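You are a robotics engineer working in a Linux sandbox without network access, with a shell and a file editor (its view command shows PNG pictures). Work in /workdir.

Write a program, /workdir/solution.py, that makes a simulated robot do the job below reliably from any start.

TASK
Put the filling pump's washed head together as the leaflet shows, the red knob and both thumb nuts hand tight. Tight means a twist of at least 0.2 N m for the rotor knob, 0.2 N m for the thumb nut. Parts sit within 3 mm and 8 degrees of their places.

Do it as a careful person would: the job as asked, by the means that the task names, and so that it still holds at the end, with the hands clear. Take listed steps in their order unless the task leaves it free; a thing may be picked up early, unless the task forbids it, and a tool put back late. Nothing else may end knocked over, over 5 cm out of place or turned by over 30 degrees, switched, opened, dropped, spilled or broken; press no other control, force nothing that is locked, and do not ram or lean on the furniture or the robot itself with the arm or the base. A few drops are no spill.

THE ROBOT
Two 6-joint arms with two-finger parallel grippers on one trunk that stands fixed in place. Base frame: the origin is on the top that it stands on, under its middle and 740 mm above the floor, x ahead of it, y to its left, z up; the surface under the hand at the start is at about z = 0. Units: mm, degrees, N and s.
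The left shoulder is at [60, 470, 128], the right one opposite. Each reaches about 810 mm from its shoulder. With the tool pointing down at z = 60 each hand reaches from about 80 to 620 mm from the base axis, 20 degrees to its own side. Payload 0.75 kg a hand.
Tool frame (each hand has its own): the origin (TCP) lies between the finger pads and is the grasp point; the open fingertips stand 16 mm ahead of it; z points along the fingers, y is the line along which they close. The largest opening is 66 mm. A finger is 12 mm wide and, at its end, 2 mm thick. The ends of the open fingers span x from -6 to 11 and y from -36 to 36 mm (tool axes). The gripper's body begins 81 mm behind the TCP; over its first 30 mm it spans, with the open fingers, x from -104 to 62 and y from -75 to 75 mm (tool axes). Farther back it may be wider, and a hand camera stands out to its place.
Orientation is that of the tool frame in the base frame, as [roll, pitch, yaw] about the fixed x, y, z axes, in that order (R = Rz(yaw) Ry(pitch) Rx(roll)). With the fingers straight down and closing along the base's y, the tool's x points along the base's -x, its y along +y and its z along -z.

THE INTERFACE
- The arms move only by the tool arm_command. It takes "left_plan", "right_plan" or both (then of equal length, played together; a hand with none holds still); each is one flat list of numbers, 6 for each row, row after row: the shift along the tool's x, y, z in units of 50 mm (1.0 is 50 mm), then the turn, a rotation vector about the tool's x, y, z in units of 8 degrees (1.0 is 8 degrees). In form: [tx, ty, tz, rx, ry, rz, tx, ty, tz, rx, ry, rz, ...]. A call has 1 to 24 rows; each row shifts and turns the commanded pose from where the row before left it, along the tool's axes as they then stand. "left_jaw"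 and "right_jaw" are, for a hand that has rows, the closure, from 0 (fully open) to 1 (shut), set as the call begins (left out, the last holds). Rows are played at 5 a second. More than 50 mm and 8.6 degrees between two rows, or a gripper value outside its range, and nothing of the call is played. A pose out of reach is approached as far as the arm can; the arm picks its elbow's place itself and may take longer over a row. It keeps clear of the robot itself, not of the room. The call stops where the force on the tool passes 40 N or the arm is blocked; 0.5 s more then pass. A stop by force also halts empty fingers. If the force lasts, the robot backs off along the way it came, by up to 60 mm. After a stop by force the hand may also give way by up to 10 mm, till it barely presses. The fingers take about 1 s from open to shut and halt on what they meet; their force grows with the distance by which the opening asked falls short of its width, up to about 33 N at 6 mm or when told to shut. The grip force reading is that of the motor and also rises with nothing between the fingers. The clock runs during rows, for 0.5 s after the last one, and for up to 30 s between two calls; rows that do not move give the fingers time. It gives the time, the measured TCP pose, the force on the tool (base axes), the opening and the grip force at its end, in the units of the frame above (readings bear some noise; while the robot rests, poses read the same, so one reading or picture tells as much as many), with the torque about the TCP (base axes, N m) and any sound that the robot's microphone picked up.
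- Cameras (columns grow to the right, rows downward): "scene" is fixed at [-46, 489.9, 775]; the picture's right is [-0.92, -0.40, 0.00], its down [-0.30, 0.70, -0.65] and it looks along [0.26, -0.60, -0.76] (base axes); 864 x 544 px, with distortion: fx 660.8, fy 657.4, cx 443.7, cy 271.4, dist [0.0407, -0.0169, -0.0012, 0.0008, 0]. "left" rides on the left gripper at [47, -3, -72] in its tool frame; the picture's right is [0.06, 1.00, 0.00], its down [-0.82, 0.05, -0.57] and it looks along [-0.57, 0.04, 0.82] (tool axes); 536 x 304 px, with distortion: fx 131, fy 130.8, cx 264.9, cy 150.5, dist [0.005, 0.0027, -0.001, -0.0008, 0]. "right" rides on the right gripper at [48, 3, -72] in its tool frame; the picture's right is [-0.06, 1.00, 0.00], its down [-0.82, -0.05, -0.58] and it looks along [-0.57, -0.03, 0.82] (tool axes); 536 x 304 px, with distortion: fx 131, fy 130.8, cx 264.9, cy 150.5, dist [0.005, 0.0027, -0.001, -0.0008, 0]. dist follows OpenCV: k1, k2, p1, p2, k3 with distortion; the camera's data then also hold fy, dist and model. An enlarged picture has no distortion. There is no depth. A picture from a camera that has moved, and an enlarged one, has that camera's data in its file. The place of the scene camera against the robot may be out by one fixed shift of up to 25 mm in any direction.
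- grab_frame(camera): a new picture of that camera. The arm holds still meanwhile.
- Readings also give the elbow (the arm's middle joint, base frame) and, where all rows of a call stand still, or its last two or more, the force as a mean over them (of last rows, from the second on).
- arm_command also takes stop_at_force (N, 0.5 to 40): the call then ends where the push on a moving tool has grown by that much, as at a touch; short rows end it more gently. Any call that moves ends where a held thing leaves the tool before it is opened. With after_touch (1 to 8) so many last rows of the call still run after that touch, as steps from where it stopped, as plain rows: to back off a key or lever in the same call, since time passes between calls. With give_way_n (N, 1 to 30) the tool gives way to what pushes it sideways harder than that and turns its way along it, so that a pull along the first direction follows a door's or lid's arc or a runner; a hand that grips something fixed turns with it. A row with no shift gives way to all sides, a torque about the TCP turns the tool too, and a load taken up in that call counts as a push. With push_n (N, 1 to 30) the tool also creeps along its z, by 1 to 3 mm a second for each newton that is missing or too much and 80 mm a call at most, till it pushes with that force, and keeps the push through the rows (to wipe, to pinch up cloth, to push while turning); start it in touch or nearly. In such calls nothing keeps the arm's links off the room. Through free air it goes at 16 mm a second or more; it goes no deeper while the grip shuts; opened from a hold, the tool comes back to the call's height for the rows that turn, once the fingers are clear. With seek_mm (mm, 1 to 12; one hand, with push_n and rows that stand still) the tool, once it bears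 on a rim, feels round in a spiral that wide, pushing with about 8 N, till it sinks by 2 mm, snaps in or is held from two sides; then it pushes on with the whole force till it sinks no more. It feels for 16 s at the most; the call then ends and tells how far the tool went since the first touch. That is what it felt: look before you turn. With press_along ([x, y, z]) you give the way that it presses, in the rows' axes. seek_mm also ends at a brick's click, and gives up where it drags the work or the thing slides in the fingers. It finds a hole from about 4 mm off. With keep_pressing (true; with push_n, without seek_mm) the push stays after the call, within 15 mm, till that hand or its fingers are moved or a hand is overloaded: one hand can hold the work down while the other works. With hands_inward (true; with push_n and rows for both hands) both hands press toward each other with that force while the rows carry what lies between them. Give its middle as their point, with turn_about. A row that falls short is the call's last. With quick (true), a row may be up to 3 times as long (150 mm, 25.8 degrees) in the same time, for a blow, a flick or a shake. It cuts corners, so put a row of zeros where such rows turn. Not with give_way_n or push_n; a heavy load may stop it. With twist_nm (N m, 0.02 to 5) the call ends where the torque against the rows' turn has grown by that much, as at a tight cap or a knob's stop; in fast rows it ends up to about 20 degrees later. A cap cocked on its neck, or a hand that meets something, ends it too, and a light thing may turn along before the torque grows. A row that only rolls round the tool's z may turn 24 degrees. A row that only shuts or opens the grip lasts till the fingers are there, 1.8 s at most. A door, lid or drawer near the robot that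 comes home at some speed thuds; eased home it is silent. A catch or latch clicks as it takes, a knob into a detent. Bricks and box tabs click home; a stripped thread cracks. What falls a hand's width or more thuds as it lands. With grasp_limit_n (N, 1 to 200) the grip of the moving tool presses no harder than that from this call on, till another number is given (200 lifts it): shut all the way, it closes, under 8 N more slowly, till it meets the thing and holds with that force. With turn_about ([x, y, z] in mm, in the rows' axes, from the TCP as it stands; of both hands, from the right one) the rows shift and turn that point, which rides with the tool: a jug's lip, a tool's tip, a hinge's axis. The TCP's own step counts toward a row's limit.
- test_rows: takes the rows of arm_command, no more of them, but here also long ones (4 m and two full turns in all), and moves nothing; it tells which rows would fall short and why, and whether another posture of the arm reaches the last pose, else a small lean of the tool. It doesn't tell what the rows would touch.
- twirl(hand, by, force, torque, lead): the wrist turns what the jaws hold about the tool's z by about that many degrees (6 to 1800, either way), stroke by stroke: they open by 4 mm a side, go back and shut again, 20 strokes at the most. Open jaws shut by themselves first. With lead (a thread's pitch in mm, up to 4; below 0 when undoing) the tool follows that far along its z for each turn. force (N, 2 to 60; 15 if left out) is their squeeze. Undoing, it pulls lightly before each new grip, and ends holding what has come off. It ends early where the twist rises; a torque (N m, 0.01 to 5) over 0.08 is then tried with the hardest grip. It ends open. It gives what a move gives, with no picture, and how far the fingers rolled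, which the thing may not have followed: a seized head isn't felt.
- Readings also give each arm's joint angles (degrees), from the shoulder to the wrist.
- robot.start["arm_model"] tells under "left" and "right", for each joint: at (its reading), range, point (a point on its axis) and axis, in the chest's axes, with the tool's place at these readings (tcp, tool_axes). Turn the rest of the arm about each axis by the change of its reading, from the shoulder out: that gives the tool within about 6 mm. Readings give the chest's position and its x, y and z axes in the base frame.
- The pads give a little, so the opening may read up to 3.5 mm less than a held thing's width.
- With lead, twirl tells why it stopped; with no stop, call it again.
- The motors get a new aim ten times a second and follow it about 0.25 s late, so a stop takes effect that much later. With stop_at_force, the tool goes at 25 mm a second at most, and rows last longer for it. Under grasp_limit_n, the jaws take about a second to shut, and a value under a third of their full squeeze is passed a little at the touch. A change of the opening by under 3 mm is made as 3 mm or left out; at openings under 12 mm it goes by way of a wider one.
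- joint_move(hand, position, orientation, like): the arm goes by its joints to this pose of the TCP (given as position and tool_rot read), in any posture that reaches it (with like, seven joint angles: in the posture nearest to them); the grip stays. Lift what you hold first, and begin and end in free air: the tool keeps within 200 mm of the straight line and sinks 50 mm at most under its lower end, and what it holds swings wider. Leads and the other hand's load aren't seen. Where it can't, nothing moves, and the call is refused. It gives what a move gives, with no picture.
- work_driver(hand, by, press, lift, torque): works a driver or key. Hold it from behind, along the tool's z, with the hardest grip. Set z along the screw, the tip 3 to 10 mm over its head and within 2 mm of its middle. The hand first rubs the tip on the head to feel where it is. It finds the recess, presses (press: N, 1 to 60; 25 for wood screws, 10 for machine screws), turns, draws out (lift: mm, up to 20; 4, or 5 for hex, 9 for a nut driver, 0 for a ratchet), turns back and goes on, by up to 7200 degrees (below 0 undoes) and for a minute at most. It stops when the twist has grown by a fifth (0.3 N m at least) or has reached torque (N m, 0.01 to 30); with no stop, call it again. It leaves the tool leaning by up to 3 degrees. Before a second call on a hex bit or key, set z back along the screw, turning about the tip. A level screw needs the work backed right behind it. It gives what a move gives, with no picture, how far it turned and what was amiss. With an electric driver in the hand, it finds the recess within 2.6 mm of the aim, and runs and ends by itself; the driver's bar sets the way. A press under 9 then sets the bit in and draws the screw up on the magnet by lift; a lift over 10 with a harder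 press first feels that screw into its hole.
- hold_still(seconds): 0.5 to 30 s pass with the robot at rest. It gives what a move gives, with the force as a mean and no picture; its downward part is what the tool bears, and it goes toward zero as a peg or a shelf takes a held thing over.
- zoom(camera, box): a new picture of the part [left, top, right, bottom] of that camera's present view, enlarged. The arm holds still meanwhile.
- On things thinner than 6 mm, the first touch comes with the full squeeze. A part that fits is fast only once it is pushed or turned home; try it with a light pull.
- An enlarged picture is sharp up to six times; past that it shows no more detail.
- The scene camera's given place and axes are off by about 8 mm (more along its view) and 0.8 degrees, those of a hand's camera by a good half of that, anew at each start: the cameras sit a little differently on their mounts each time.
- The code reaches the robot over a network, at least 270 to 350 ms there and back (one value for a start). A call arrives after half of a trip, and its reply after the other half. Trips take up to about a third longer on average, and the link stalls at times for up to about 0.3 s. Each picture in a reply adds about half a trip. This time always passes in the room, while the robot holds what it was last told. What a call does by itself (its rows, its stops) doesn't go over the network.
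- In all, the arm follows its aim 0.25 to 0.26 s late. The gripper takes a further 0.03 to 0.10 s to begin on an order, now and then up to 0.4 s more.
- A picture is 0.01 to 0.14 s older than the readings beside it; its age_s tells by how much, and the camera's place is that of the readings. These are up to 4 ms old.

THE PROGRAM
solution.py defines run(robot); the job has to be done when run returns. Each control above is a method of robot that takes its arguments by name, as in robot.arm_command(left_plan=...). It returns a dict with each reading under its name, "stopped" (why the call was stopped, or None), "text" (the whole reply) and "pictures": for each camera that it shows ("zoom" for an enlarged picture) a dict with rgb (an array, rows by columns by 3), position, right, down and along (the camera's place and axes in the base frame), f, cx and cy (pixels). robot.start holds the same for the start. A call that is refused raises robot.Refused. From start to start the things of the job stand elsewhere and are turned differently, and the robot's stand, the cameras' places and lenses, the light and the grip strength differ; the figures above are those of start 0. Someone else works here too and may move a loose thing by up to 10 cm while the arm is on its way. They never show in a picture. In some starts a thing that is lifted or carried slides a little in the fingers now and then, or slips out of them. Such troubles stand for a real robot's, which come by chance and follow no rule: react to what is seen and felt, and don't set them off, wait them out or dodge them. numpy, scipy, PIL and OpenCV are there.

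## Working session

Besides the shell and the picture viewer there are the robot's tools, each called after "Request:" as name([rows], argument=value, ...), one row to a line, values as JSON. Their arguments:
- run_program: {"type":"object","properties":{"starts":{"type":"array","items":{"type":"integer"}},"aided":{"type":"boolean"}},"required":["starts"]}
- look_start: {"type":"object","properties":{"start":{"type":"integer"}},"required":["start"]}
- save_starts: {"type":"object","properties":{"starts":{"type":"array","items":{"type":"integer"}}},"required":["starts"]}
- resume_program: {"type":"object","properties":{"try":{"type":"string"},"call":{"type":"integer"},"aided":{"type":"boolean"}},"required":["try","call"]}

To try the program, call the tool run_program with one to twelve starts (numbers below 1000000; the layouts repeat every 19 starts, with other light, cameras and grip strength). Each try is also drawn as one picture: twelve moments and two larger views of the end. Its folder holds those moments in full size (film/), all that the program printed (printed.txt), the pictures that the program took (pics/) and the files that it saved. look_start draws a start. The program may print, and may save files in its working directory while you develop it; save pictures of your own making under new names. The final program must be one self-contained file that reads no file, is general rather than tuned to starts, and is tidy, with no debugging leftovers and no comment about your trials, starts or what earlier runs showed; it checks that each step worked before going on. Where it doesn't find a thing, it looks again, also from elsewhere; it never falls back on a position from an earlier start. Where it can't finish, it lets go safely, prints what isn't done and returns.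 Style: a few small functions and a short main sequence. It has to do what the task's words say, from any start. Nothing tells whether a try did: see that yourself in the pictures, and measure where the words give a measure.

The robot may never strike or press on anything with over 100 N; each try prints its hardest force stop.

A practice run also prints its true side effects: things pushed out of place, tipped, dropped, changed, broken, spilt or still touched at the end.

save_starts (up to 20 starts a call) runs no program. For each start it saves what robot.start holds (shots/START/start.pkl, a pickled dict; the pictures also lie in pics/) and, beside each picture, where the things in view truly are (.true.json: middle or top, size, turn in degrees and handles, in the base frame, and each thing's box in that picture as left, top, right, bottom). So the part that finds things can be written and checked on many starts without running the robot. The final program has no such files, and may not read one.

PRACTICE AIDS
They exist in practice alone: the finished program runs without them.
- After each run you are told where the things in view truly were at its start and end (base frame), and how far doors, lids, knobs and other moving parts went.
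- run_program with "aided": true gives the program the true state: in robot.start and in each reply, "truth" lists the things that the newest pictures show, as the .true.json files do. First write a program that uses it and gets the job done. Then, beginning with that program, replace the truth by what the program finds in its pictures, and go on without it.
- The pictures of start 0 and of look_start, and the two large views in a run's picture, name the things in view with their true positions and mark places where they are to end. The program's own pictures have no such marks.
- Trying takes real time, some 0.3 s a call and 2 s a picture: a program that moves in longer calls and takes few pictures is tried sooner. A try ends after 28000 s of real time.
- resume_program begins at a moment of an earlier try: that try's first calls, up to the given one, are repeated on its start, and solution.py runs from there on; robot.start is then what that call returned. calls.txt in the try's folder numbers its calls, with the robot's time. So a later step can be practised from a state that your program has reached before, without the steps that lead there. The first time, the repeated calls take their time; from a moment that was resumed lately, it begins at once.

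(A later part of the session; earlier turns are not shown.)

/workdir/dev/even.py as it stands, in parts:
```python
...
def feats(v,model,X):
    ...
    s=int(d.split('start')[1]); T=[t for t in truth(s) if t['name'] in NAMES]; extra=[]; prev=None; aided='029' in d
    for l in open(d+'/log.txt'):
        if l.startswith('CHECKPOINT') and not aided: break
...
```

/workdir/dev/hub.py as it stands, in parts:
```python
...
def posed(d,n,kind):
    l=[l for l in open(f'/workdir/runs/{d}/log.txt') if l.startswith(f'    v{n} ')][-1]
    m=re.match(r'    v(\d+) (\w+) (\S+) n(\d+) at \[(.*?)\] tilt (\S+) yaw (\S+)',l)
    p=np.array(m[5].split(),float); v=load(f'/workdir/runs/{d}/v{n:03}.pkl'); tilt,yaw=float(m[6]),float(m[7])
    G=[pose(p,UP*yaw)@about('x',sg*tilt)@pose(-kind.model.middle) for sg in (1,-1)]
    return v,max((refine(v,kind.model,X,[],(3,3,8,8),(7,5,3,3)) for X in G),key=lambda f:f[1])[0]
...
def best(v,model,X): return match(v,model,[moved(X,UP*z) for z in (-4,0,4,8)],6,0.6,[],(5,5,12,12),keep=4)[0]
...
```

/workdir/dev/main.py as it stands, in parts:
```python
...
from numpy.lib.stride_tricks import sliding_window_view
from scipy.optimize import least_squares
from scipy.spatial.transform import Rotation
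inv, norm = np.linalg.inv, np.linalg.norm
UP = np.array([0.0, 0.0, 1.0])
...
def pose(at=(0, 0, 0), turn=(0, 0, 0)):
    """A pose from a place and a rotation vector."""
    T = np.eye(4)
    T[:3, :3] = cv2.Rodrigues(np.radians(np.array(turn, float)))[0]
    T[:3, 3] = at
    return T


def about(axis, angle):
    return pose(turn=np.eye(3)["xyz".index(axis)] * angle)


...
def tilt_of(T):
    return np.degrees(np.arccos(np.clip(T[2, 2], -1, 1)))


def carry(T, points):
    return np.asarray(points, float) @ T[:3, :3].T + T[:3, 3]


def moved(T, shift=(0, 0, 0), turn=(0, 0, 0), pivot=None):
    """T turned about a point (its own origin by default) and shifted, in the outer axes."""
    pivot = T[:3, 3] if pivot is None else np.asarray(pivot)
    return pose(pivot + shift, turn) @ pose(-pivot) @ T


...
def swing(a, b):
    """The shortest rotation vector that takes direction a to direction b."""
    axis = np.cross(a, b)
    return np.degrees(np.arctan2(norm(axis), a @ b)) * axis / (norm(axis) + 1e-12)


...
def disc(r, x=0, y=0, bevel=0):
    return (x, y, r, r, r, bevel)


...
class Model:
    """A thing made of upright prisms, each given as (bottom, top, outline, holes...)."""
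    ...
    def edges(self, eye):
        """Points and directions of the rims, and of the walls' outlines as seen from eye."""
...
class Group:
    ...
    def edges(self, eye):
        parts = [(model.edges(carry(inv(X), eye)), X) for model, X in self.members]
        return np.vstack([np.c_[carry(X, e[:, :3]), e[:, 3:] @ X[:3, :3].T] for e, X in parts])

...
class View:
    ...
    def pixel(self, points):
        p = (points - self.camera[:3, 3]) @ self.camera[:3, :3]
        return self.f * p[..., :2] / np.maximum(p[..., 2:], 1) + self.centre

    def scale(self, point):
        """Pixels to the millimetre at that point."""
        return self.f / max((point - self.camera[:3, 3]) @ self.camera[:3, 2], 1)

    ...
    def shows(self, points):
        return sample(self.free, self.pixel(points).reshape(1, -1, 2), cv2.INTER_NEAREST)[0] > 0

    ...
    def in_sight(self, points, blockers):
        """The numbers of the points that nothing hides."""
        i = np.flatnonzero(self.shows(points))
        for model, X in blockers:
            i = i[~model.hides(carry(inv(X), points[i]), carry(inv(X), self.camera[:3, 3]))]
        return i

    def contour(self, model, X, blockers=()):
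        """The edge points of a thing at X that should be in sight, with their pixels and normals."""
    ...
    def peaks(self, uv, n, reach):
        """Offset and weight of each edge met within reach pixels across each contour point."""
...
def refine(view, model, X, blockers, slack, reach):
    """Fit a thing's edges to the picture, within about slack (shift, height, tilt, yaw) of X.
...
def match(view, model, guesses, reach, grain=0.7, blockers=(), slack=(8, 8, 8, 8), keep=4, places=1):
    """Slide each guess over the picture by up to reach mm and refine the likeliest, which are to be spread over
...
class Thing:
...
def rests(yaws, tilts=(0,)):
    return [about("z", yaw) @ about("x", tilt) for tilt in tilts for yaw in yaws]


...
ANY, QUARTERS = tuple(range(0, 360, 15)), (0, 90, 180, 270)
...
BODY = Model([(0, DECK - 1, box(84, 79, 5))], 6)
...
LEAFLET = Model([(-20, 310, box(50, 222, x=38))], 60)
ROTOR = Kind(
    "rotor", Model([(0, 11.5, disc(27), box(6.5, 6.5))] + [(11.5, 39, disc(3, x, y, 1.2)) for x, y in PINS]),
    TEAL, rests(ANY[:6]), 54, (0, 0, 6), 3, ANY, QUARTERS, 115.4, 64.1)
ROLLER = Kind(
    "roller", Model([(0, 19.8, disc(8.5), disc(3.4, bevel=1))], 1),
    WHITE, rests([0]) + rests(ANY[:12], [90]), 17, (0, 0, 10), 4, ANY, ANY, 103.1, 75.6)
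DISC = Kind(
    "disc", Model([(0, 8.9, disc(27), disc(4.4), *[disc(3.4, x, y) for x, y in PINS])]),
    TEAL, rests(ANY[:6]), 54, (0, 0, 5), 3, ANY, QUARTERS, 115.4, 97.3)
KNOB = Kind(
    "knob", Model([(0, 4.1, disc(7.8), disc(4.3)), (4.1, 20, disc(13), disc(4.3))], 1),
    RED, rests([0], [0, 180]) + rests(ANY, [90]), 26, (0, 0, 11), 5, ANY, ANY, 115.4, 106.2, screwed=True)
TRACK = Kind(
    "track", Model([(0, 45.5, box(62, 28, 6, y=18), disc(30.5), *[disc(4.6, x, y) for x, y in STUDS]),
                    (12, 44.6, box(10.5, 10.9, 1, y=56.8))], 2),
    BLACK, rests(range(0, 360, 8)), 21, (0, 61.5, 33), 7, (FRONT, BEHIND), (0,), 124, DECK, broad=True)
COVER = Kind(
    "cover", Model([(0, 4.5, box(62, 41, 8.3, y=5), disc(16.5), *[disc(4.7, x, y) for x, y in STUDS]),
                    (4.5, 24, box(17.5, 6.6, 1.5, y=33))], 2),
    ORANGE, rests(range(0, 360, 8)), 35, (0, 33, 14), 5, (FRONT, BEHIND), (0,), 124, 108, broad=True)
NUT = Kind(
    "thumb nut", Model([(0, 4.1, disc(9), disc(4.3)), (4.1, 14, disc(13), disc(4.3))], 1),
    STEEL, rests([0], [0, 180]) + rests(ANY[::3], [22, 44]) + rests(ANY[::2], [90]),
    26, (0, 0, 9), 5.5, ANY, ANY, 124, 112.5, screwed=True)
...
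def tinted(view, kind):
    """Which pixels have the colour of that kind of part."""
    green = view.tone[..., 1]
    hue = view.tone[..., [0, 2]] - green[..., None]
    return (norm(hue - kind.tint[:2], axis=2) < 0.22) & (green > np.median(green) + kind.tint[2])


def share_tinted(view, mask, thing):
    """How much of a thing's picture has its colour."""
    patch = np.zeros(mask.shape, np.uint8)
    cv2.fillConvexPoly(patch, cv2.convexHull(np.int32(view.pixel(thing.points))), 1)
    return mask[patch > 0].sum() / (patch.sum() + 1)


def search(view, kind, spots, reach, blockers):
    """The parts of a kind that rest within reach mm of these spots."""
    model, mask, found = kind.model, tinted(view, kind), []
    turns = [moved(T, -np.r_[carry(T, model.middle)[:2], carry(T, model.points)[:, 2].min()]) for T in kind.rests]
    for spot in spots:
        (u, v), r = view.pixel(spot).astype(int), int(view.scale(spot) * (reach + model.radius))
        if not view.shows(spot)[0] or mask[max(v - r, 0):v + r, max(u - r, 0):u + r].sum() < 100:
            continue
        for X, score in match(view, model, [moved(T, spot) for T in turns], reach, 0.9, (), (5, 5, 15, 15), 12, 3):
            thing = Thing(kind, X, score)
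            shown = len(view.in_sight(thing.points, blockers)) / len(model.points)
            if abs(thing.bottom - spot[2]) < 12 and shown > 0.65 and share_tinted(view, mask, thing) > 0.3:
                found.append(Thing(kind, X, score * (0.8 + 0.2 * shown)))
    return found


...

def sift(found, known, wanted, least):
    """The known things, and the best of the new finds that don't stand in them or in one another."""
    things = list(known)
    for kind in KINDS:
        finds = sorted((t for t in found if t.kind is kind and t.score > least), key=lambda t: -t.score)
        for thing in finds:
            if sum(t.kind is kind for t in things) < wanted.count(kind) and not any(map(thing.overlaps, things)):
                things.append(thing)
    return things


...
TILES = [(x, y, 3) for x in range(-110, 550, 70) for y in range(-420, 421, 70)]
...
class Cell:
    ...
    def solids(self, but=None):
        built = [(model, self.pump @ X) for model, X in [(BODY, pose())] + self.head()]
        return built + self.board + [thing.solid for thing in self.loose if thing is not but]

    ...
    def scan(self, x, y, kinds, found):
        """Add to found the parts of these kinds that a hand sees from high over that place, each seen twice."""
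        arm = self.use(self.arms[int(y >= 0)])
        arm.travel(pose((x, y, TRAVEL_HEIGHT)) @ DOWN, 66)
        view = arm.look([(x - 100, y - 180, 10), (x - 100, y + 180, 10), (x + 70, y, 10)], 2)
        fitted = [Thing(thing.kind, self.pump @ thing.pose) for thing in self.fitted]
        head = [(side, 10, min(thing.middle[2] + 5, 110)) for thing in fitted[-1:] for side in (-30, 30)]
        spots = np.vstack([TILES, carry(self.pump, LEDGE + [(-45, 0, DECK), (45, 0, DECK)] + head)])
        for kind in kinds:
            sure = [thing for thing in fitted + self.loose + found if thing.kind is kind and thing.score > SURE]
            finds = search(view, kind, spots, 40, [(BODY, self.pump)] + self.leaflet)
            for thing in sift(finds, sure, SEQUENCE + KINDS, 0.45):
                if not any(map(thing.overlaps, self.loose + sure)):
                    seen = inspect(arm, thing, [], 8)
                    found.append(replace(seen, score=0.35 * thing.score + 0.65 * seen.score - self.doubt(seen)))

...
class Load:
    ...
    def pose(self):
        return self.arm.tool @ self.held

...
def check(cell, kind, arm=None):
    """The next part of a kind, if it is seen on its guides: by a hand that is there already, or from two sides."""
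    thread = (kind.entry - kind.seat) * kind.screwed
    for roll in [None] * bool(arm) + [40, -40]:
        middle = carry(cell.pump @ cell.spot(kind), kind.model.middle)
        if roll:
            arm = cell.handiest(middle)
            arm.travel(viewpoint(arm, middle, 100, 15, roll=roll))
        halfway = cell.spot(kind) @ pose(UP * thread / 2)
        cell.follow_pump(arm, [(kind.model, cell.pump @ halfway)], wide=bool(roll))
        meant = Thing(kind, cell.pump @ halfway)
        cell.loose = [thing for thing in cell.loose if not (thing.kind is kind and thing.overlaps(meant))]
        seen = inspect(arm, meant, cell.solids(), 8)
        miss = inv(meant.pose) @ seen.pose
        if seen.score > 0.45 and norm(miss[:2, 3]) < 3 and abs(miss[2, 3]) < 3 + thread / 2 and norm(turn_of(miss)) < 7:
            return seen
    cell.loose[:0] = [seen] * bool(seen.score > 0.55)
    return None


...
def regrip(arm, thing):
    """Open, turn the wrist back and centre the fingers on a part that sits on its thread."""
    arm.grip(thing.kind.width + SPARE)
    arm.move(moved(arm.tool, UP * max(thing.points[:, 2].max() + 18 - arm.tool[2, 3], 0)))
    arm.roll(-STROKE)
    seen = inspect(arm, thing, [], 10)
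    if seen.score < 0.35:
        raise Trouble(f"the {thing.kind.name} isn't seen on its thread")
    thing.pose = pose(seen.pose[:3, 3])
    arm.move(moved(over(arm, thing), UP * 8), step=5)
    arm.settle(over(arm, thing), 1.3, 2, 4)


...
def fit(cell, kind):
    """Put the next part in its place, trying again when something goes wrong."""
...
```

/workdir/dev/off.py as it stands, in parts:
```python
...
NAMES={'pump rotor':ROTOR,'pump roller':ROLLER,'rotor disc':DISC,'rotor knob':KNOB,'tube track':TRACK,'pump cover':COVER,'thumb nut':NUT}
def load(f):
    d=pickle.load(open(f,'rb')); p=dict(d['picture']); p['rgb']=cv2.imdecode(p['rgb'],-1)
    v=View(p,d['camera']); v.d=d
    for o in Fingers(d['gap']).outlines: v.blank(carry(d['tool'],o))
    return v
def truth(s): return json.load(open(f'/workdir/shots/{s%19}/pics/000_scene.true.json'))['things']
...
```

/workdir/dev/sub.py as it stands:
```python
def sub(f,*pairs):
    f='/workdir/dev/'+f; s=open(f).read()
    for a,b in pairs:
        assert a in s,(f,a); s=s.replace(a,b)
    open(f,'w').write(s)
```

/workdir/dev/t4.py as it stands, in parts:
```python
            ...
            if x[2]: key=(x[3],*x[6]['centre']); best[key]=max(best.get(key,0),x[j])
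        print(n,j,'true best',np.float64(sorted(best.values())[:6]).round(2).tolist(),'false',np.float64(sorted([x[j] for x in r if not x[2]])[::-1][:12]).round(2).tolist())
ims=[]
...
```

View /tmp/a.png

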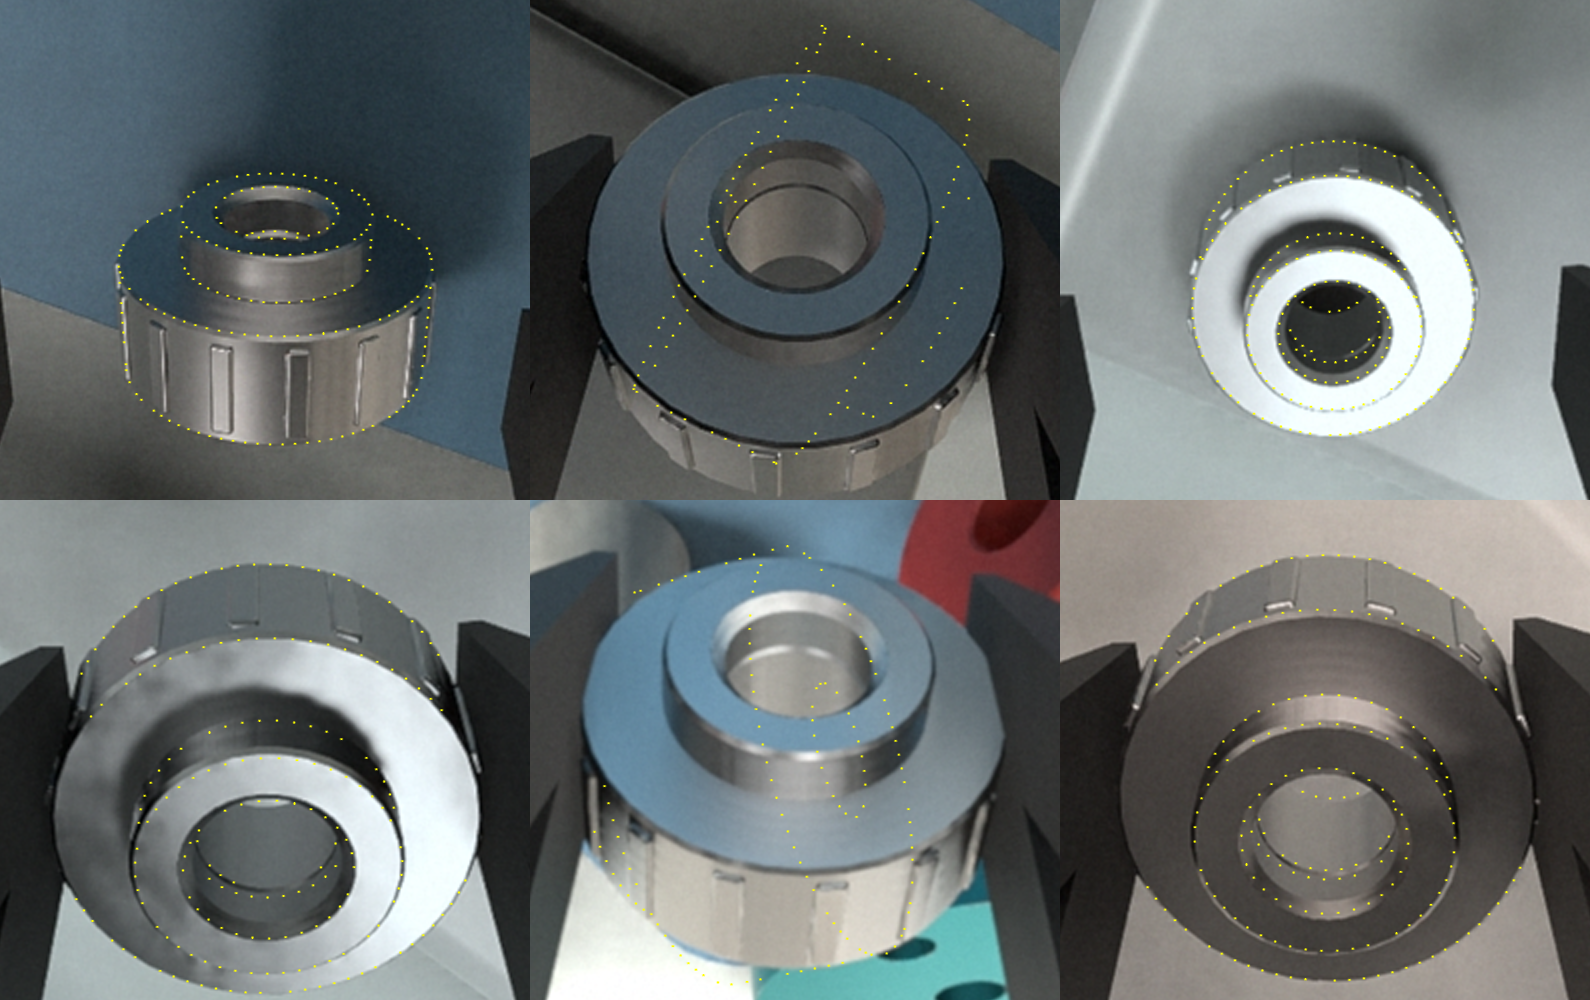

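```bash
cd /workdir/dev; cat > hub2.py <<'E'
from hub import *
FK=moved(pose(),turn=(0,180,0),pivot=KNOB.hold)
D=[D[i] for i in range(len(D)) if i not in (2,7,8)]
DK=[(v,X@FK) for v,X in (posed('029_start1',n,KNOB) for n in (70,76,77))]
UK=[posed(d,n,KNOB) for d,n in [('026_start41',133),('026_start42',117),('027_start50',112),('029_start0',205),('026_start47',115)]]
UN=[posed(d,n,NUT) for d,n in [('026_start38',156),('026_start49',154),('029_start2',63),('029_start0',53),('028_start68',151),('029_start3',59)]]
def knurled(top,var):
    hub={0:[(0,4.1,disc(7.8),disc(4.3))],1:[(0,4.1,disc(7.8),disc(5.3)),(1,4.1,disc(5.5),disc(4.3))],2:[(0,4.1,disc(7.8),disc(5.2))],3:[(0,4.1,disc(7.8),disc(5.2)),(1.2,4,disc(5.5),disc(4.2))]}[var]
    return Model(hub+[(4.1,top,disc(13),disc(4.3))],1)
def ev(v,M,X):
    Y,s=best(v,M,X); return s,len(v.contour(M,Y)[0])
for var in range(4):
  for name,top,Fl,sets in (('nut',14,F,(D,UN)),('knob',20,FK,(DK,UK))):
    M=knurled(top,var)
    for tag,Z in zip(('hub up','plain'),sets):
        a=np.array([ev(v,M,X) for v,X in Z]); b=np.array([ev(v,M,X@Fl) for v,X in Z])
        if tag=='plain': a,b=b,a
        print(var,name,tag,'hub',np.round(a[:,0]*100).astype(int),'plain',np.round(b[:,0]*100).astype(int),'ratio',np.round(100*(a[:,0]-.25)*a[:,1]/((b[:,0]-.25)*b[:,1])).astype(int))
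E
python3 hub2.py
```

```text
0 nut hub up hub [54 57 61 63 56 51 63 60 57 64 60] plain [48 61 57 60 66 48 55 64 51 57 56] ratio [167 137 159 153 125 156 171 143 169 173 154]
0 nut plain hub [54 46 48 47 52 48] plain [70 73 65 63 67 66] ratio [88 59 77 84 83 76]
0 knob hub up hub [58 61 69] plain [55 63 63] ratio [148 139 164]
0 knob plain hub [50 54 50 47 50] plain [67 81 71 67 72] ratio [88 79 79 78 78]
1 nut hub up hub [58 59 56 62 57 58 55 57 49 54 59] plain [48 61 57 61 64 48 54 65 52 56 57] ratio [209 166 165 168 150 225 167 143 145 152 170]
1 nut plain hub [47 47 41 40 45 44] plain [70 72 65 60 66 71] ratio [93 81 79 77 75 69]
1 knob hub up hub [59 60 65] plain [55 63 61] ratio [165 157 181]
1 knob plain hub [44 49 46 44 46] plain [67 81 71 67 72] ratio [77 75 74 75 73]
2 nut hub up hub [60 62 54 65 62 61 50 57 48 51 56] plain [48 61 54 62 64 48 53 63 51 55 56] ratio [222 166 161 173 168 227 145 144 140 135 163]
2 nut plain hub [49 47 41 44 48 45] plain [68 68 65 60 66 67] ratio [95 82 74 93 86 75]
2 knob hub up hub [62 54 65] plain [55 63 61] ratio [169 129 189]
2 knob plain hub [44 51 48 45 47] plain [67 81 71 67 71] ratio [73 78 78 78 76]
3 nut hub up hub [58 60 54 63 60 57 52 56 49 52 56] plain [48 62 56 60 64 48 53 65 53 55 55] ratio [207 159 158 177 167 216 150 138 139 152 165]
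3 nut plain hub [50 48 46 36 45 46] plain [71 71 65 59 70 71] ratio [104  82  88  52  74  72]
3 knob hub up hub [61 56 66] plain [55 62 59] ratio [178 139 191]
3 knob plain hub [44 51 47 45 47] plain [67 81 71 67 72] ratio [73 78 81 76 74]
```

```bash
cd /workdir/dev; python3 - <<'E'
from sub import sub
sub('p3_parts.py',('(0, 4.1, disc(9), disc(4.3))','(0, 4.1, disc(7.8), disc(4.3))'))
E
cat p[0-9]_*.py > main.py
cat > wide.py <<'E'
from off import *
import re, main
from even import feats
rows=[]
for s in map(int,sys.argv[1:]):
    d=f'/workdir/runs/029_start{s}'; L=open(d+'/log.txt').read()
    seg=L[L.index('CHECKPOINT nut2'):L.index('CHECKPOINT nob ')]
    tr=[np.array(c[0]) for c in eval(re.search(r'DROPPED thumb nut (.*)',L)[1]) if c[1]==90][0]
    st=pickle.load(open(d+'/ck_nut2.pkl','rb')); pump=st['pump']; leaf=[(LEAFLET,X) for X in st['leaflet']]
    ns=[int(n) for n in re.findall(r'    v(\d+) ',seg)]; count=0
    for n in range(ns[0]-1,ns[-1]):
        if n in ns: continue
        v=load(f'{d}/v{n:03}.pkl')
        if not v.shows(tr)[0]: continue
        count+=1
        if count>6: break
        spots=np.array([p for p in TILES if norm(np.subtract(p,tr)[:2])<75])
        fs=search(v,NUT,spots,40,[(BODY,pump)]+leaf)
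        fs=sorted([f for f in fs if norm(f.middle-tr)<13],key=lambda f:-f.score)
        mask=tinted(v,NUT)
        G=[pose(tr,UP*a)@about('x',90)@pose(-NUT.model.middle) for a in range(0,360,10)]
        X,sc=match(v,NUT.model,G,8,0.6,(),(5,5,12,12),keep=10)[0]
        print(s,n,'px/mm',round(v.scale(tr),1),'ideal',round(sc,2),'tint',round(share_tinted(v,mask,Thing(NUT,X)),2),'found',[(round(f.score,2),round(feats(v,NUT.model,f.pose)['lo'],2),round(tilt_of(f.pose))) for f in fs[:3]])
E
export OMP_NUM_THREADS=1; python3 wide.py 0 3 6 > /tmp/w1 & python3 wide.py 7 13 > /tmp/w2; wait; cat /tmp/w1 /tmp/w2 | sed 's/np.float64//g'
```

```text
0 55 px/mm 1.1 ideal 0.59 tint 0.7 found [((0.46), (0.35), 20), ((0.45), (0.4), 43), ((0.44), (0.41), 19)]
0 59 px/mm 1.5 ideal 0.58 tint 0.72 found [((0.51), (0.46), 87), ((0.47), (0.49), 93), ((0.36), (0.33), 24)]
0 67 px/mm 1.2 ideal 0.55 tint 0.74 found [((0.44), (0.37), 17), ((0.35), (0.31), 20)]
0 72 px/mm 1.5 ideal 0.59 tint 0.63 found []
0 103 px/mm 1.5 ideal 0.56 tint 0.75 found [((0.45), (0.43), 89), ((0.38), (0.32), 24), ((0.37), (0.34), 40)]
0 111 px/mm 1.1 ideal 0.6 tint 0.68 found [((0.52), (0.44), 26), ((0.51), (0.47), 25), ((0.5), (0.44), 26)]
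3 61 px/mm 1.1 ideal 0.62 tint 0.71 found [((0.45), (0.3), 46), ((0.43), (0.31), 45), ((0.4), (0.37), 8)]
3 64 px/mm 0.9 ideal 0.73 tint 0.68 found [((0.46), (0.43), 40)]
3 67 px/mm 1.4 ideal 0.71 tint 0.67 found [((0.58), (0.38), 90), ((0.54), (0.46), 93), ((0.46), (0.42), 23)]
3 71 px/mm 1.2 ideal 0.64 tint 0.79 found [((0.54), (0.45), 24), ((0.49), (0.39), 28), ((0.43), (0.29), 100)]
3 75 px/mm 1.5 ideal 0.62 tint 0.75 found []
3 120 px/mm 1.2 ideal 0.63 tint 0.75 found [((0.46), (0.34), 45), ((0.45), (0.39), 26), ((0.45), (0.33), 9)]
6 60 px/mm 1.3 ideal 0.43 tint 0.99 found []
6 64 px/mm 1.0 ideal 0.5 tint 0.42 found []
6 68 px/mm 1.4 ideal 0.55 tint 0.89 found [((0.45), (0.38), 38), ((0.44), (0.42), 26), ((0.4), (0.38), 25)]
6 69 px/mm 1.1 ideal 0.57 tint 0.57 found [((0.5), (0.45), 23), ((0.48), (0.45), 20), ((0.46), (0.44), 15)]
6 105 px/mm 1.0 ideal 0.47 tint 0.37 found []
6 109 px/mm 1.3 ideal 0.58 tint 0.87 found []
7 58 px/mm 1.2 ideal 0.67 tint 0.93 found [((0.68), (0.59), 96), ((0.62), (0.61), 87), ((0.35), (0.32), 29)]
7 62 px/mm 1.2 ideal 0.49 tint 0.73 found [((0.49), (0.37), 91), ((0.34), (0.31), 87)]
7 63 px/mm 1.5 ideal 0.59 tint 0.68 found [((0.46), (0.42), 86), ((0.45), (0.42), 88), ((0.38), (0.34), 22)]
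7 69 px/mm 1.6 ideal 0.57 tint 0.74 found []
7 85 px/mm 1.5 ideal 0.56 tint 0.67 found [((0.48), (0.43), 87), ((0.41), (0.39), 21), ((0.41), (0.39), 90)]
7 93 px/mm 1.2 ideal 0.68 tint 0.92 found [((0.63), (0.59), 95), ((0.57), (0.57), 86)]
13 56 px/mm 1.2 ideal 0.64 tint 0.68 found [((0.65), (0.54), 89), ((0.61), (0.43), 88), ((0.39), (0.31), 24)]
13 59 px/mm 1.5 ideal 0.61 tint 0.73 found [((0.61), (0.59), 88), ((0.38), (0.32), 84), ((0.34), (0.29), 26)]
13 62 px/mm 1.3 ideal 0.68 tint 0.81 found [((0.46), (0.37), 18), ((0.44), (0.41), 19), ((0.44), (0.42), 19)]
13 64 px/mm 1.6 ideal 0.57 tint 0.92 found [((0.54), (0.38), 89), ((0.47), (0.38), 90), ((0.34), (0.28), 22)]
13 67 px/mm 1.1 ideal 0.61 tint 0.6 found [((0.62), (0.62), 89), ((0.5), (0.48), 46), ((0.48), (0.43), 8)]
13 101 px/mm 1.2 ideal 0.62 tint 0.67 found [((0.62), (0.61), 89), ((0.57), (0.51), 90), ((0.46), (0.39), 8)]
```

```bash
cd /workdir/dev; python3 - <<'E'
from sub import sub
sub('p3_parts.py',('rests(ANY[::3], [22, 44]) + rests(ANY[::2], [90]),','rests(ANY[::3], [22, 44]) + rests(ANY, [90]),'))
s=open('p5_search.py').read()
a=s.index('def search('); b=s.index('def sift(')
s=s[:a]+'''def all_round(view, thing):
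    """A part's score, held down to what its worst direction bears out: a long straight edge is no part."""
    _, uv, n = view.contour(*thing.solid)
    if len(uv) < 15:
        return 0.0
    at, weight = view.peaks(uv, n, 4)
    agree = (weight * np.exp(-at ** 2)).max(1)
    return min(thing.score, eigvalsh(n.T * agree @ n, n.T @ n + 2.5 * np.eye(2))[0] + 0.08)


def search(view, kind, turns, spots, blockers):
    """The parts of a kind that rest in one of these turns near one of these spots."""
    model, mask, found, reach = kind.model, tinted(view, kind), [], 40
    turns = [moved(T, -np.r_[carry(T, model.middle)[:2], carry(T, model.points)[:, 2].min()]) for T in turns]
    for spot in spots:
        (u, v), r = view.pixel(spot).astype(int), int(view.scale(spot) * (reach + model.radius))
        if not view.shows(spot)[0] or mask[max(v - r, 0):v + r, max(u - r, 0):u + r].sum() < 100:
            continue
        for X, score in match(view, model, [moved(T, spot) for T in turns], reach, 0.9, (), (5, 5, 15, 15), 12, 3):
            thing = Thing(kind, X, score)
            shown = len(view.in_sight(thing.points, blockers)) / len(model.points)
            if abs(thing.bottom - spot[2]) < 12 and shown > 0.65 and share_tinted(view, mask, thing) > 0.3:
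                found.append(Thing(kind, X, all_round(view, thing) * (0.8 + 0.2 * shown)))
    return found


def refit(view, thing, blockers, reach, turns=()):
    """A part as a picture shows it: within reach mm of its known place, leaning a little or in one of these turns."""
    model, axis = thing.kind.model, thing.pose[:3, 2]
    leans = [(0, 0, 0), swing(axis, UP * np.sign(axis[2]))] + [18 * T[:3, 0] for T in rests(QUARTERS)]
    guesses = [moved(thing.pose, UP * z, lean, thing.middle) for z in (-4, 0, 4) for lean in leans]
    guesses += [moved(T, thing.middle - carry(T, model.middle)) for T in turns]
    return Thing(thing.kind, *match(view, model, guesses, reach, 0.6, blockers, (5, 5, 12, 12), keep=8)[0])


def inspect(arm, thing, blockers, reach):
    """A close look at a loose part. A round one may lie in any way; its hub is at the end that explains more edges."""
    view, kind = arm.look(thing.points, reach), thing.kind
    fits = [refit(view, thing, blockers, reach, kind.rests * (kind.fits is ANY))]
    if kind.screwed:
        fits.append(refit(view, Thing(kind, fits[0].pose @ moved(pose(), turn=(180, 0, 0), pivot=kind.hold)), blockers, 4))
    seen = max(fits, key=lambda fit: (fit.score - 0.27) * len(view.contour(*fit.solid, blockers)[0]))
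    return replace(seen, score=all_round(view, seen))


'''+s[b:]
open('p5_search.py','w').write(s)
sub('p1_geo.py',('from scipy.optimize','from scipy.linalg import eigvalsh\nfrom scipy.optimize'))
sub('p7_cell.py',('search(view, kind, spots, 40, [(BODY','search(view, kind, kind.rests, spots, [(BODY'))
sub('p8_work.py',('seen = inspect(arm, meant, cell.solids(), 8)','seen = refit(arm.look(meant.points, 8), meant, cell.solids(), 8)'),
 ('seen = inspect(arm, thing, [], 10)','seen = refit(arm.look(thing.points, 10), thing, [], 10)'))
E
cat p[0-9]_*.py > main.py
sed -i 's/search(v,NUT,spots,40,/search(v,NUT,NUT.rests,spots,/' wide.py
cat > reinsp.py <<'E'
from off import *
import re
K={'NUT':NUT,'KNOB':KNOB,'TRACK':TRACK,'ROLLER':ROLLER,'ROTOR':ROTOR,'DISC':DISC,'COVER':COVER}
class A:
    def __init__(s,v): s.v=v
    def look(s,*a): return s.v
R=[]
for d in sorted(sum((glob.glob(f'/workdir/runs/{r}_start*') for r in sys.argv[2:]),[])):
    s=int(d.split('start')[1]); T=[t for t in truth(s) if t['name'] in NAMES]; extra=[]; aided='029' in d; surveyed=False
    L=[l for l in open(d+'/log.txt').read().split('\n') if not l.startswith('  #')]
    for i,l in enumerate(L[:-3]):
        surveyed|=l.startswith('CHECKPOINT')
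        m=re.match(r'\s+(DROPPED|RECOVERED|LOST) (.*?) (\[.*)',l)
        if m: extra+=[(m[2],np.array(c[0]),c[1]) for c in eval(m[3])]
        m=re.match(r'    v(\d+) (\w+) (\S+) n(\d+) at \[(.*?)\] tilt (\S+) yaw (\S+)',l)
        if not m or m[2] not in K: continue
        kind=K[m[2]]; p=np.array(m[5].split(),float); insp=re.match(r'    INSP (.*?) \[(.*?)\] (\S+) (\d+) ->',L[i+1])
        if not (insp or L[i+1].startswith('  plan')): continue
        v=load(f'{d}/v{int(m[1]):03}.pkl'); near=norm(v.d['tool'][:3,3]-p)<90
        if not near and (float(m[3])<0.29 or surveyed and not aided): continue
        tilt,yaw=float(m[6]),float(m[7])
        G=[pose(p,UP*yaw)@about('x',sg*tilt)@pose(-kind.model.middle) for sg in (1,-1)]
        if tilt<60 or tilt>130: G+=[moved(pose(p,UP*yaw),turn=tilt*np.array([np.cos(a),np.sin(a),0]))@pose(-kind.model.middle) for a in np.arange(12)*np.pi/6]
        X,sc=max((refine(v,kind.model,X,[],(3,3,8,8),(7,5,3,3)) for X in G),key=lambda f:f[1])
        seen=inspect(A(v),Thing(kind,X),[],15 if near else 8)
        cands=[(np.array(t['centre']),t['tilt']) for t in (v.d['truth'] or [])+T if NAMES.get(t['name']) is kind]+[(c,t) for k,c,t in extra if k==kind.name]
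        c,tt=min(cands,key=lambda c:norm(c[0]-seen.middle))
        R.append(dict(file=f'{d[14:]}/v{int(m[1]):03}',kind=kind.name,near=near,old=float(m[3]),re=sc,new=seen.score,oldtilt=tilt,tilt=tilt_of(seen.pose),true=norm(c-seen.middle)<13,tt=tt,wide=insp and float(insp[3]),turned=np.degrees(np.arccos(np.clip(seen.pose[:3,2]@X[:3,2],-1,1))),shift=norm(seen.middle-carry(X,kind.model.middle)),p=seen.middle))
pickle.dump(R,open(sys.argv[1],'wb')); print(len(R))
E
export OMP_NUM_THREADS=1; (time python3 reinsp.py /tmp/i29.pkl 029 026) & (time python3 reinsp.py /tmp/i28.pkl 028 027); wait
cat > reinsp2.py <<'E'
import pickle,numpy as np
R=pickle.load(open('/tmp/i29.pkl','rb'))+pickle.load(open('/tmp/i28.pkl','rb'))
for k in ('thumb nut','roller','knob','rotor','disc','track','cover'):
    Q=[r for r in R if r['kind']==k]
    print(k,'far T',sorted(round(100*r['new']) for r in Q if r['true'] and not r['near'])[:14],'F',sorted(round(100*r['new']) for r in Q if not r['true'] and not r['near'])[-14:])
    print('   near',sorted((round(100*r['new']),round(100*r['old'])) for r in Q if r['near'])[:14])
    for r in Q:
        t=r['turned'] if k!='roller' else min(r['turned'],180-r['turned'])
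        if (r['near'] or r['true']) and (t>8 or r['shift']>3): print('      ',r['file'],'near'*r['near'],r['old'],round(r['re'],2),round(r['new'],2),'tilt',r['oldtilt'],round(r['tilt']),'true',r['tt'] if r['true'] else None,'turned',round(t),'shift',round(r['shift']))
E
python3 reinsp2.py
```

```text
1656
1642
thumb nut far T [29, 35, 39, 50, 51, 51, 51, 53, 53, 54, 54, 54, 55, 55] F [50, 50, 50, 50, 50, 51, 51, 51, 51, 52, 52, 54, 54, 56]
   near [(5, 3), (10, 11), (12, 10), (12, 37), (18, 51), (19, 41), (19, 43), (21, 9), (21, 37), (22, 44), (23, 34), (26, 47), (29, 49), (29, 55)]
real	4m36.576s
user	4m31.933s
sys	0m0.997s

real	4m47.281s
user	4m42.761s
sys	0m0.836s
Traceback (most recent call last):
  File "/workdir/dev/reinsp2.py", line 9, in <module>
    if (r['near'] or r['true']) and (t>8 or r['shift']>3): print('      ',r['file'],'near'*r['near'],r['old'],round(r['re'],2),round(r['new'],2),'tilt',r['oldtilt'],round(r['tilt']),'true',r['tt'] if r['true'] else None,'turned',round(t),'shift',round(r['shift']))
                                                                                    ~~~~~~^~~~~~~~~~
TypeError: can't multiply sequence by non-int of type 'numpy.bool'
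```

```bash
cd /workdir/dev; sed -i "s/'near'\*r\['near'\]/'near'*bool(r['near'])/" reinsp2.py; python3 reinsp2.py | cut -c1-170 | head -120
```

```text
thumb nut far T [29, 35, 39, 50, 51, 51, 51, 53, 53, 54, 54, 54, 55, 55] F [50, 50, 50, 50, 50, 51, 51, 51, 51, 52, 52, 54, 54, 56]
   near [(5, 3), (10, 11), (12, 10), (12, 37), (18, 51), (19, 41), (19, 43), (21, 9), (21, 37), (22, 44), (23, 34), (26, 47), (29, 49), (29, 55)]
       026_start38/v190 near 0.54 0.37 0.31 tilt 76.3 76 true None turned 2 shift 10
       026_start38/v238 near 0.37 0.37 0.33 tilt 31.1 93 true None turned 122 shift 5
       026_start38/v255 near 0.46 0.48 0.35 tilt 103.4 75 true None turned 178 shift 11
       026_start38/v290 near 0.42 0.45 0.31 tilt 73.8 72 true None turned 145 shift 5
       026_start38/v344 near 0.39 0.33 0.37 tilt 62.3 97 true None turned 162 shift 5
       026_start38/v361 near 0.43 0.43 0.19 tilt 92.6 93 true None turned 0 shift 5
       026_start38/v395 near 0.34 0.35 0.23 tilt 56.2 105 true None turned 51 shift 4
       026_start38/v412 near 0.51 0.41 0.34 tilt 74.0 76 true None turned 4 shift 5
       026_start38/v445 near 0.44 0.38 0.22 tilt 77.3 105 true None turned 177 shift 20
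       026_start38/v450 near 0.47 0.37 0.26 tilt 93.6 88 true None turned 176 shift 11
       026_start38/v455 near 0.55 0.38 0.29 tilt 81.3 103 true None turned 176 shift 12
       026_start38/v456 near 0.29 0.3 0.43 tilt 1.3 24 true None turned 23 shift 33
       026_start38/v472 near 0.49 0.48 0.29 tilt 103.5 75 true None turned 178 shift 11
       026_start38/v509 near 0.37 0.37 0.36 tilt 59.2 82 true None turned 141 shift 11
       026_start44/v162 near 0.1 0.09 0.12 tilt 0.7 99 true None turned 96 shift 16
       026_start46/v034  0.67 0.69 0.69 tilt 1.3 15 true 0 turned 15 shift 4
       026_start48/v036  0.5 0.51 0.56 tilt 2.1 15 true 0 turned 15 shift 5
       026_start48/v046  0.52 0.54 0.57 tilt 1.6 12 true 0 turned 13 shift 5
       029_start0/v057  0.3 0.32 0.53 tilt 3.1 86 true 90 turned 84 shift 5
       029_start0/v102 near 0.41 0.39 0.19 tilt 133.7 46 true None turned 180 shift 4
       029_start0/v112  0.34 0.34 0.5 tilt 45.9 86 true 90 turned 41 shift 10
       029_start0/v119  0.52 0.48 0.62 tilt 89.6 91 true 90 turned 1 shift 4
       029_start0/v150 near 0.37 0.37 0.21 tilt 47.5 47 true None turned 0 shift 8
       029_start0/v160  0.34 0.39 0.51 tilt 28.2 86 true 90 turned 59 shift 3
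       029_start0/v198 near 0.51 0.47 0.18 tilt 53.6 54 true None turned 0 shift 15
       029_start0/v199 near 0.11 0.11 0.1 tilt 72.8 82 true None turned 154 shift 13
       029_start10/v053  0.58 0.56 0.57 tilt 0.8 179 true 180 turned 179 shift 2
       029_start10/v058  0.58 0.58 0.62 tilt 1.5 179 true 180 turned 179 shift 3
       029_start10/v060  0.4 0.47 0.29 tilt 80.8 98 true 0 turned 177 shift 5
       029_start10/v062  0.64 0.64 0.7 tilt 1.3 179 true 180 turned 179 shift 4
       029_start10/v072  0.68 0.68 0.67 tilt 3.1 178 true 180 turned 178 shift 4
       029_start10/v075 near 0.51 0.53 0.59 tilt 1.8 179 true 180 turned 180 shift 4
       029_start10/v078 near 0.59 0.59 0.63 tilt 2.1 179 true 180 turned 179 shift 4
       029_start10/v079 near 0.66 0.56 0.58 tilt 1.0 179 true 180 turned 179 shift 4
       029_start13/v044  0.7 0.65 0.66 tilt 13.3 2 true 0 turned 12 shift 2
       029_start13/v060  0.46 0.49 0.58 tilt 89.1 89 true 90 turned 2 shift 4
       029_start13/v065  0.53 0.52 0.59 tilt 87.6 94 true 90 turned 179 shift 7
       029_start13/v068  0.42 0.42 0.66 tilt 25.6 90 true 90 turned 115 shift 4
       029_start13/v114  0.63 0.67 0.64 tilt 89.5 90 true 90 turned 1 shift 4
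       029_start13/v120  0.47 0.47 0.59 tilt 89.4 89 true 90 turned 178 shift 6
       029_start13/v126  0.54 0.53 0.54 tilt 87.0 90 true 90 turned 176 shift 6
       029_start13/v141  0.3 0.32 0.64 tilt 23.7 90 true 90 turned 90 shift 11
       029_start13/v143  0.34 0.32 0.39 tilt 88.4 86 true 0 turned 3 shift 6
       029_start13/v149  0.5 0.51 0.6 tilt 89.8 89 true 90 turned 178 shift 6
       029_start3/v072  0.34 0.39 0.62 tilt 30.8 89 true 90 turned 61 shift 3
       029_start3/v113 near 0.09 0.11 0.21 tilt 4.0 42 true None turned 44 shift 7
       029_start3/v121  0.34 0.39 0.62 tilt 17.5 89 true 90 turned 73 shift 5
       029_start3/v141  0.52 0.54 0.6 tilt 88.5 90 true 90 turned 0 shift 3
       029_start3/v163 near 0.48 0.43 0.52 tilt 88.9 89 true 90 turned 178 shift 7
       029_start3/v164 near 0.61 0.61 0.57 tilt 90.1 90 true 90 turned 180 shift 4
       029_start3/v167 near 0.65 0.56 0.62 tilt 1.4 178 true 180 turned 178 shift 5
       029_start3/v168 near 0.77 0.6 0.62 tilt 0.6 180 true 180 turned 179 shift 4
       029_start6/v118  0.37 0.39 0.54 tilt 25.1 91 true 90 turned 66 shift 0
       029_start6/v187  0.36 0.33 0.51 tilt 32.2 92 true 90 turned 68 shift 2
       029_start7/v059  0.62 0.6 0.59 tilt 90.6 91 true 90 turned 0 shift 4
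       029_start7/v068  0.38 0.37 0.51 tilt 21.9 89 true 90 turned 76 shift 6
       029_start7/v084 near 0.37 0.39 0.12 tilt 45.1 48 true None turned 3 shift 14
       029_start7/v088  0.46 0.53 0.58 tilt 89.1 91 true 90 turned 2 shift 7
       029_start7/v135 near 0.58 0.6 0.62 tilt 89.4 91 true 90 turned 2 shift 6
       029_start7/v136 near 0.46 0.5 0.49 tilt 88.1 90 true 90 turned 178 shift 3
       029_start7/v139 near 0.6 0.25 0.6 tilt 89.2 91 true 90 turned 88 shift 5
       029_start7/v142 near 0.55 0.55 0.63 tilt 1.3 178 true 180 turned 177 shift 4
       027_start51/v034  0.52 0.52 0.54 tilt 3.0 15 true 0 turned 16 shift 5
       027_start54/v186 near 0.61 0.59 0.67 tilt 54.1 37 true 43 turned 18 shift 2
       028_start62/v164 near 0.03 0.03 0.05 tilt 15.2 113 true None turned 125 shift 18
       028_start64/v138 near 0.65 0.66 0.68 tilt 10.6 1 true 0 turned 9 shift 1
       028_start66/v031  0.57 0.55 0.55 tilt 26.3 12 true 0 turned 12 shift 3
       028_start67/v039  0.57 0.58 0.57 tilt 1.1 14 true 0 turned 15 shift 2
       028_start67/v046  0.56 0.56 0.59 tilt 1.5 16 true 0 turned 17 shift 3
roller far T [56, 58, 62, 64, 65, 65, 67, 67, 68, 68, 68, 68, 69, 69] F [49, 49, 50, 50, 50, 50, 50, 51, 51, 51, 51, 52, 52, 52]
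   near [(6, 16), (9, 8), (19, 18), (24, 21), (25, 27), (52, 55), (54, 50), (55, 82), (56, 54), (56, 56), (56, 58), (56, 60), (56, 61), (58, 62)]
       026_start39/v070 near 0.18 0.17 0.19 tilt 1.6 19 true None turned 17 shift 8
       026_start42/v089 near 0.56 0.5 0.56 tilt 8.6 2 true None turned 9 shift 4
       026_start49/v077 near 0.21 0.22 0.24 tilt 24.4 90 true None turned 66 shift 5
       027_start51/v059 near 0.16 0.12 0.06 tilt 24.4 92 true None turned 64 shift 13
       027_start54/v060 near 0.27 0.26 0.25 tilt 4.2 89 true 0 turned 88 shift 4
       028_start67/v053  0.69 0.66 0.67 tilt 96.8 79 true 90 turned 9 shift 2
       028_start68/v091 near 0.08 0.08 0.09 tilt 2.1 91 true None turned 89 shift 6
knob far T [47, 50, 51, 53, 54, 55, 57, 57, 61, 61, 61, 61, 61, 62] F []
   near [(48, 63), (50, 57), (51, 64), (53, 27), (54, 31), (55, 57), (56, 60), (58, 58), (58, 61), (58, 65), (59, 56), (59, 58), (59, 59), (59, 60)]
       026_start40/v112 near 0.63 0.52 0.74 tilt 88.9 90 true 90 turned 179 shift 5
       026_start44/v050  0.55 0.53 0.66 tilt 89.2 90 true 90 turned 3 shift 8
       029_start1/v070 near 0.6 0.54 0.56 tilt 90.2 90 true 90 turned 179 shift 4
       029_start1/v073 near 0.61 0.26 0.58 tilt 91.1 89 true 90 turned 92 shift 3
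       029_start1/v076 near 0.63 0.63 0.62 tilt 3.4 179 true 180 turned 178 shift 5
       029_start1/v077 near 0.64 0.63 0.69 tilt 0.4 179 true 180 turned 180 shift 4
       029_start7/v145 near 0.31 0.32 0.54 tilt 20.5 89 true 0 turned 106 shift 3
       029_start7/v147  0.62 0.63 0.63 tilt 90.6 90 true 0 turned 1 shift 7
       027_start50/v049  0.51 0.48 0.57 tilt 90.3 89 true 90 turned 179 shift 4
       027_start56/v041  0.49 0.54 0.51 tilt 89.5 89 true 90 turned 4 shift 8
       027_start56/v047  0.49 0.51 0.61 tilt 88.9 90 true 90 turned 1 shift 4
       027_start56/v247 near 0.27 0.3 0.53 tilt 137.2 91 true 90 turned 96 shift 15
       027_start59/v045  0.47 0.57 0.66 tilt 86.1 89 true 90 turned 1 shift 6
       028_start56/v049  0.58 0.58 0.47 tilt 87.2 89 true 90 turned 176 shift 8
rotor far T [58, 62, 67, 68, 69, 69, 69, 69, 69, 69, 71, 71, 72, 72] F [37, 37, 38, 38, 38, 38, 38, 42, 42, 42, 43, 45, 45, 46]
   near [(7, 6), (14, 13), (63, 63), (65, 64), (66, 67), (68, 68), (69, 69), (69, 70), (69, 71), (70, 71), (72, 72), (72, 72), (73, 73), (73, 73)]
       027_start57/v059 near 0.13 0.14 0.14 tilt 8.6 14 true None turned 17 shift 20
       028_start67/v057 near 0.06 0.05 0.07 tilt 17.5 18 true None turned 15 shift 9
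disc far T [59, 63, 65, 78, 79, 79, 80, 80, 81, 82, 83, 83, 84, 86] F [55, 55, 56, 56, 56, 56, 56, 57, 57, 57, 58, 59, 59, 62]
   near [(62, 62), (77, 78), (81, 93), (82, 84), (83, 83), (84, 84), (84, 84), (84, 84), (84, 84), (84, 85), (84, 86), (85, 84), (85, 85), (85, 85)]
track far T [67, 68, 69, 69, 69, 69, 70, 70, 70, 71, 72, 72, 72, 73] F [37]
   near [(63, 63), (64, 64), (66, 65), (66, 68), (67, 66), (67, 66), (68, 68), (73, 73), (74, 73), (74, 74), (75, 75), (75, 75), (75, 75), (75, 75)]
cover far T [59, 60, 62, 62, 64, 65, 68, 68, 69, 70, 70, 70, 71, 71] F []
   near [(61, 61), (61, 61), (62, 62), (62, 75), (63, 63), (66, 71), (66, 71), (66, 72), (68, 67), (70, 70), (72, 72), (73, 73), (73, 73), (73, 73)]
```

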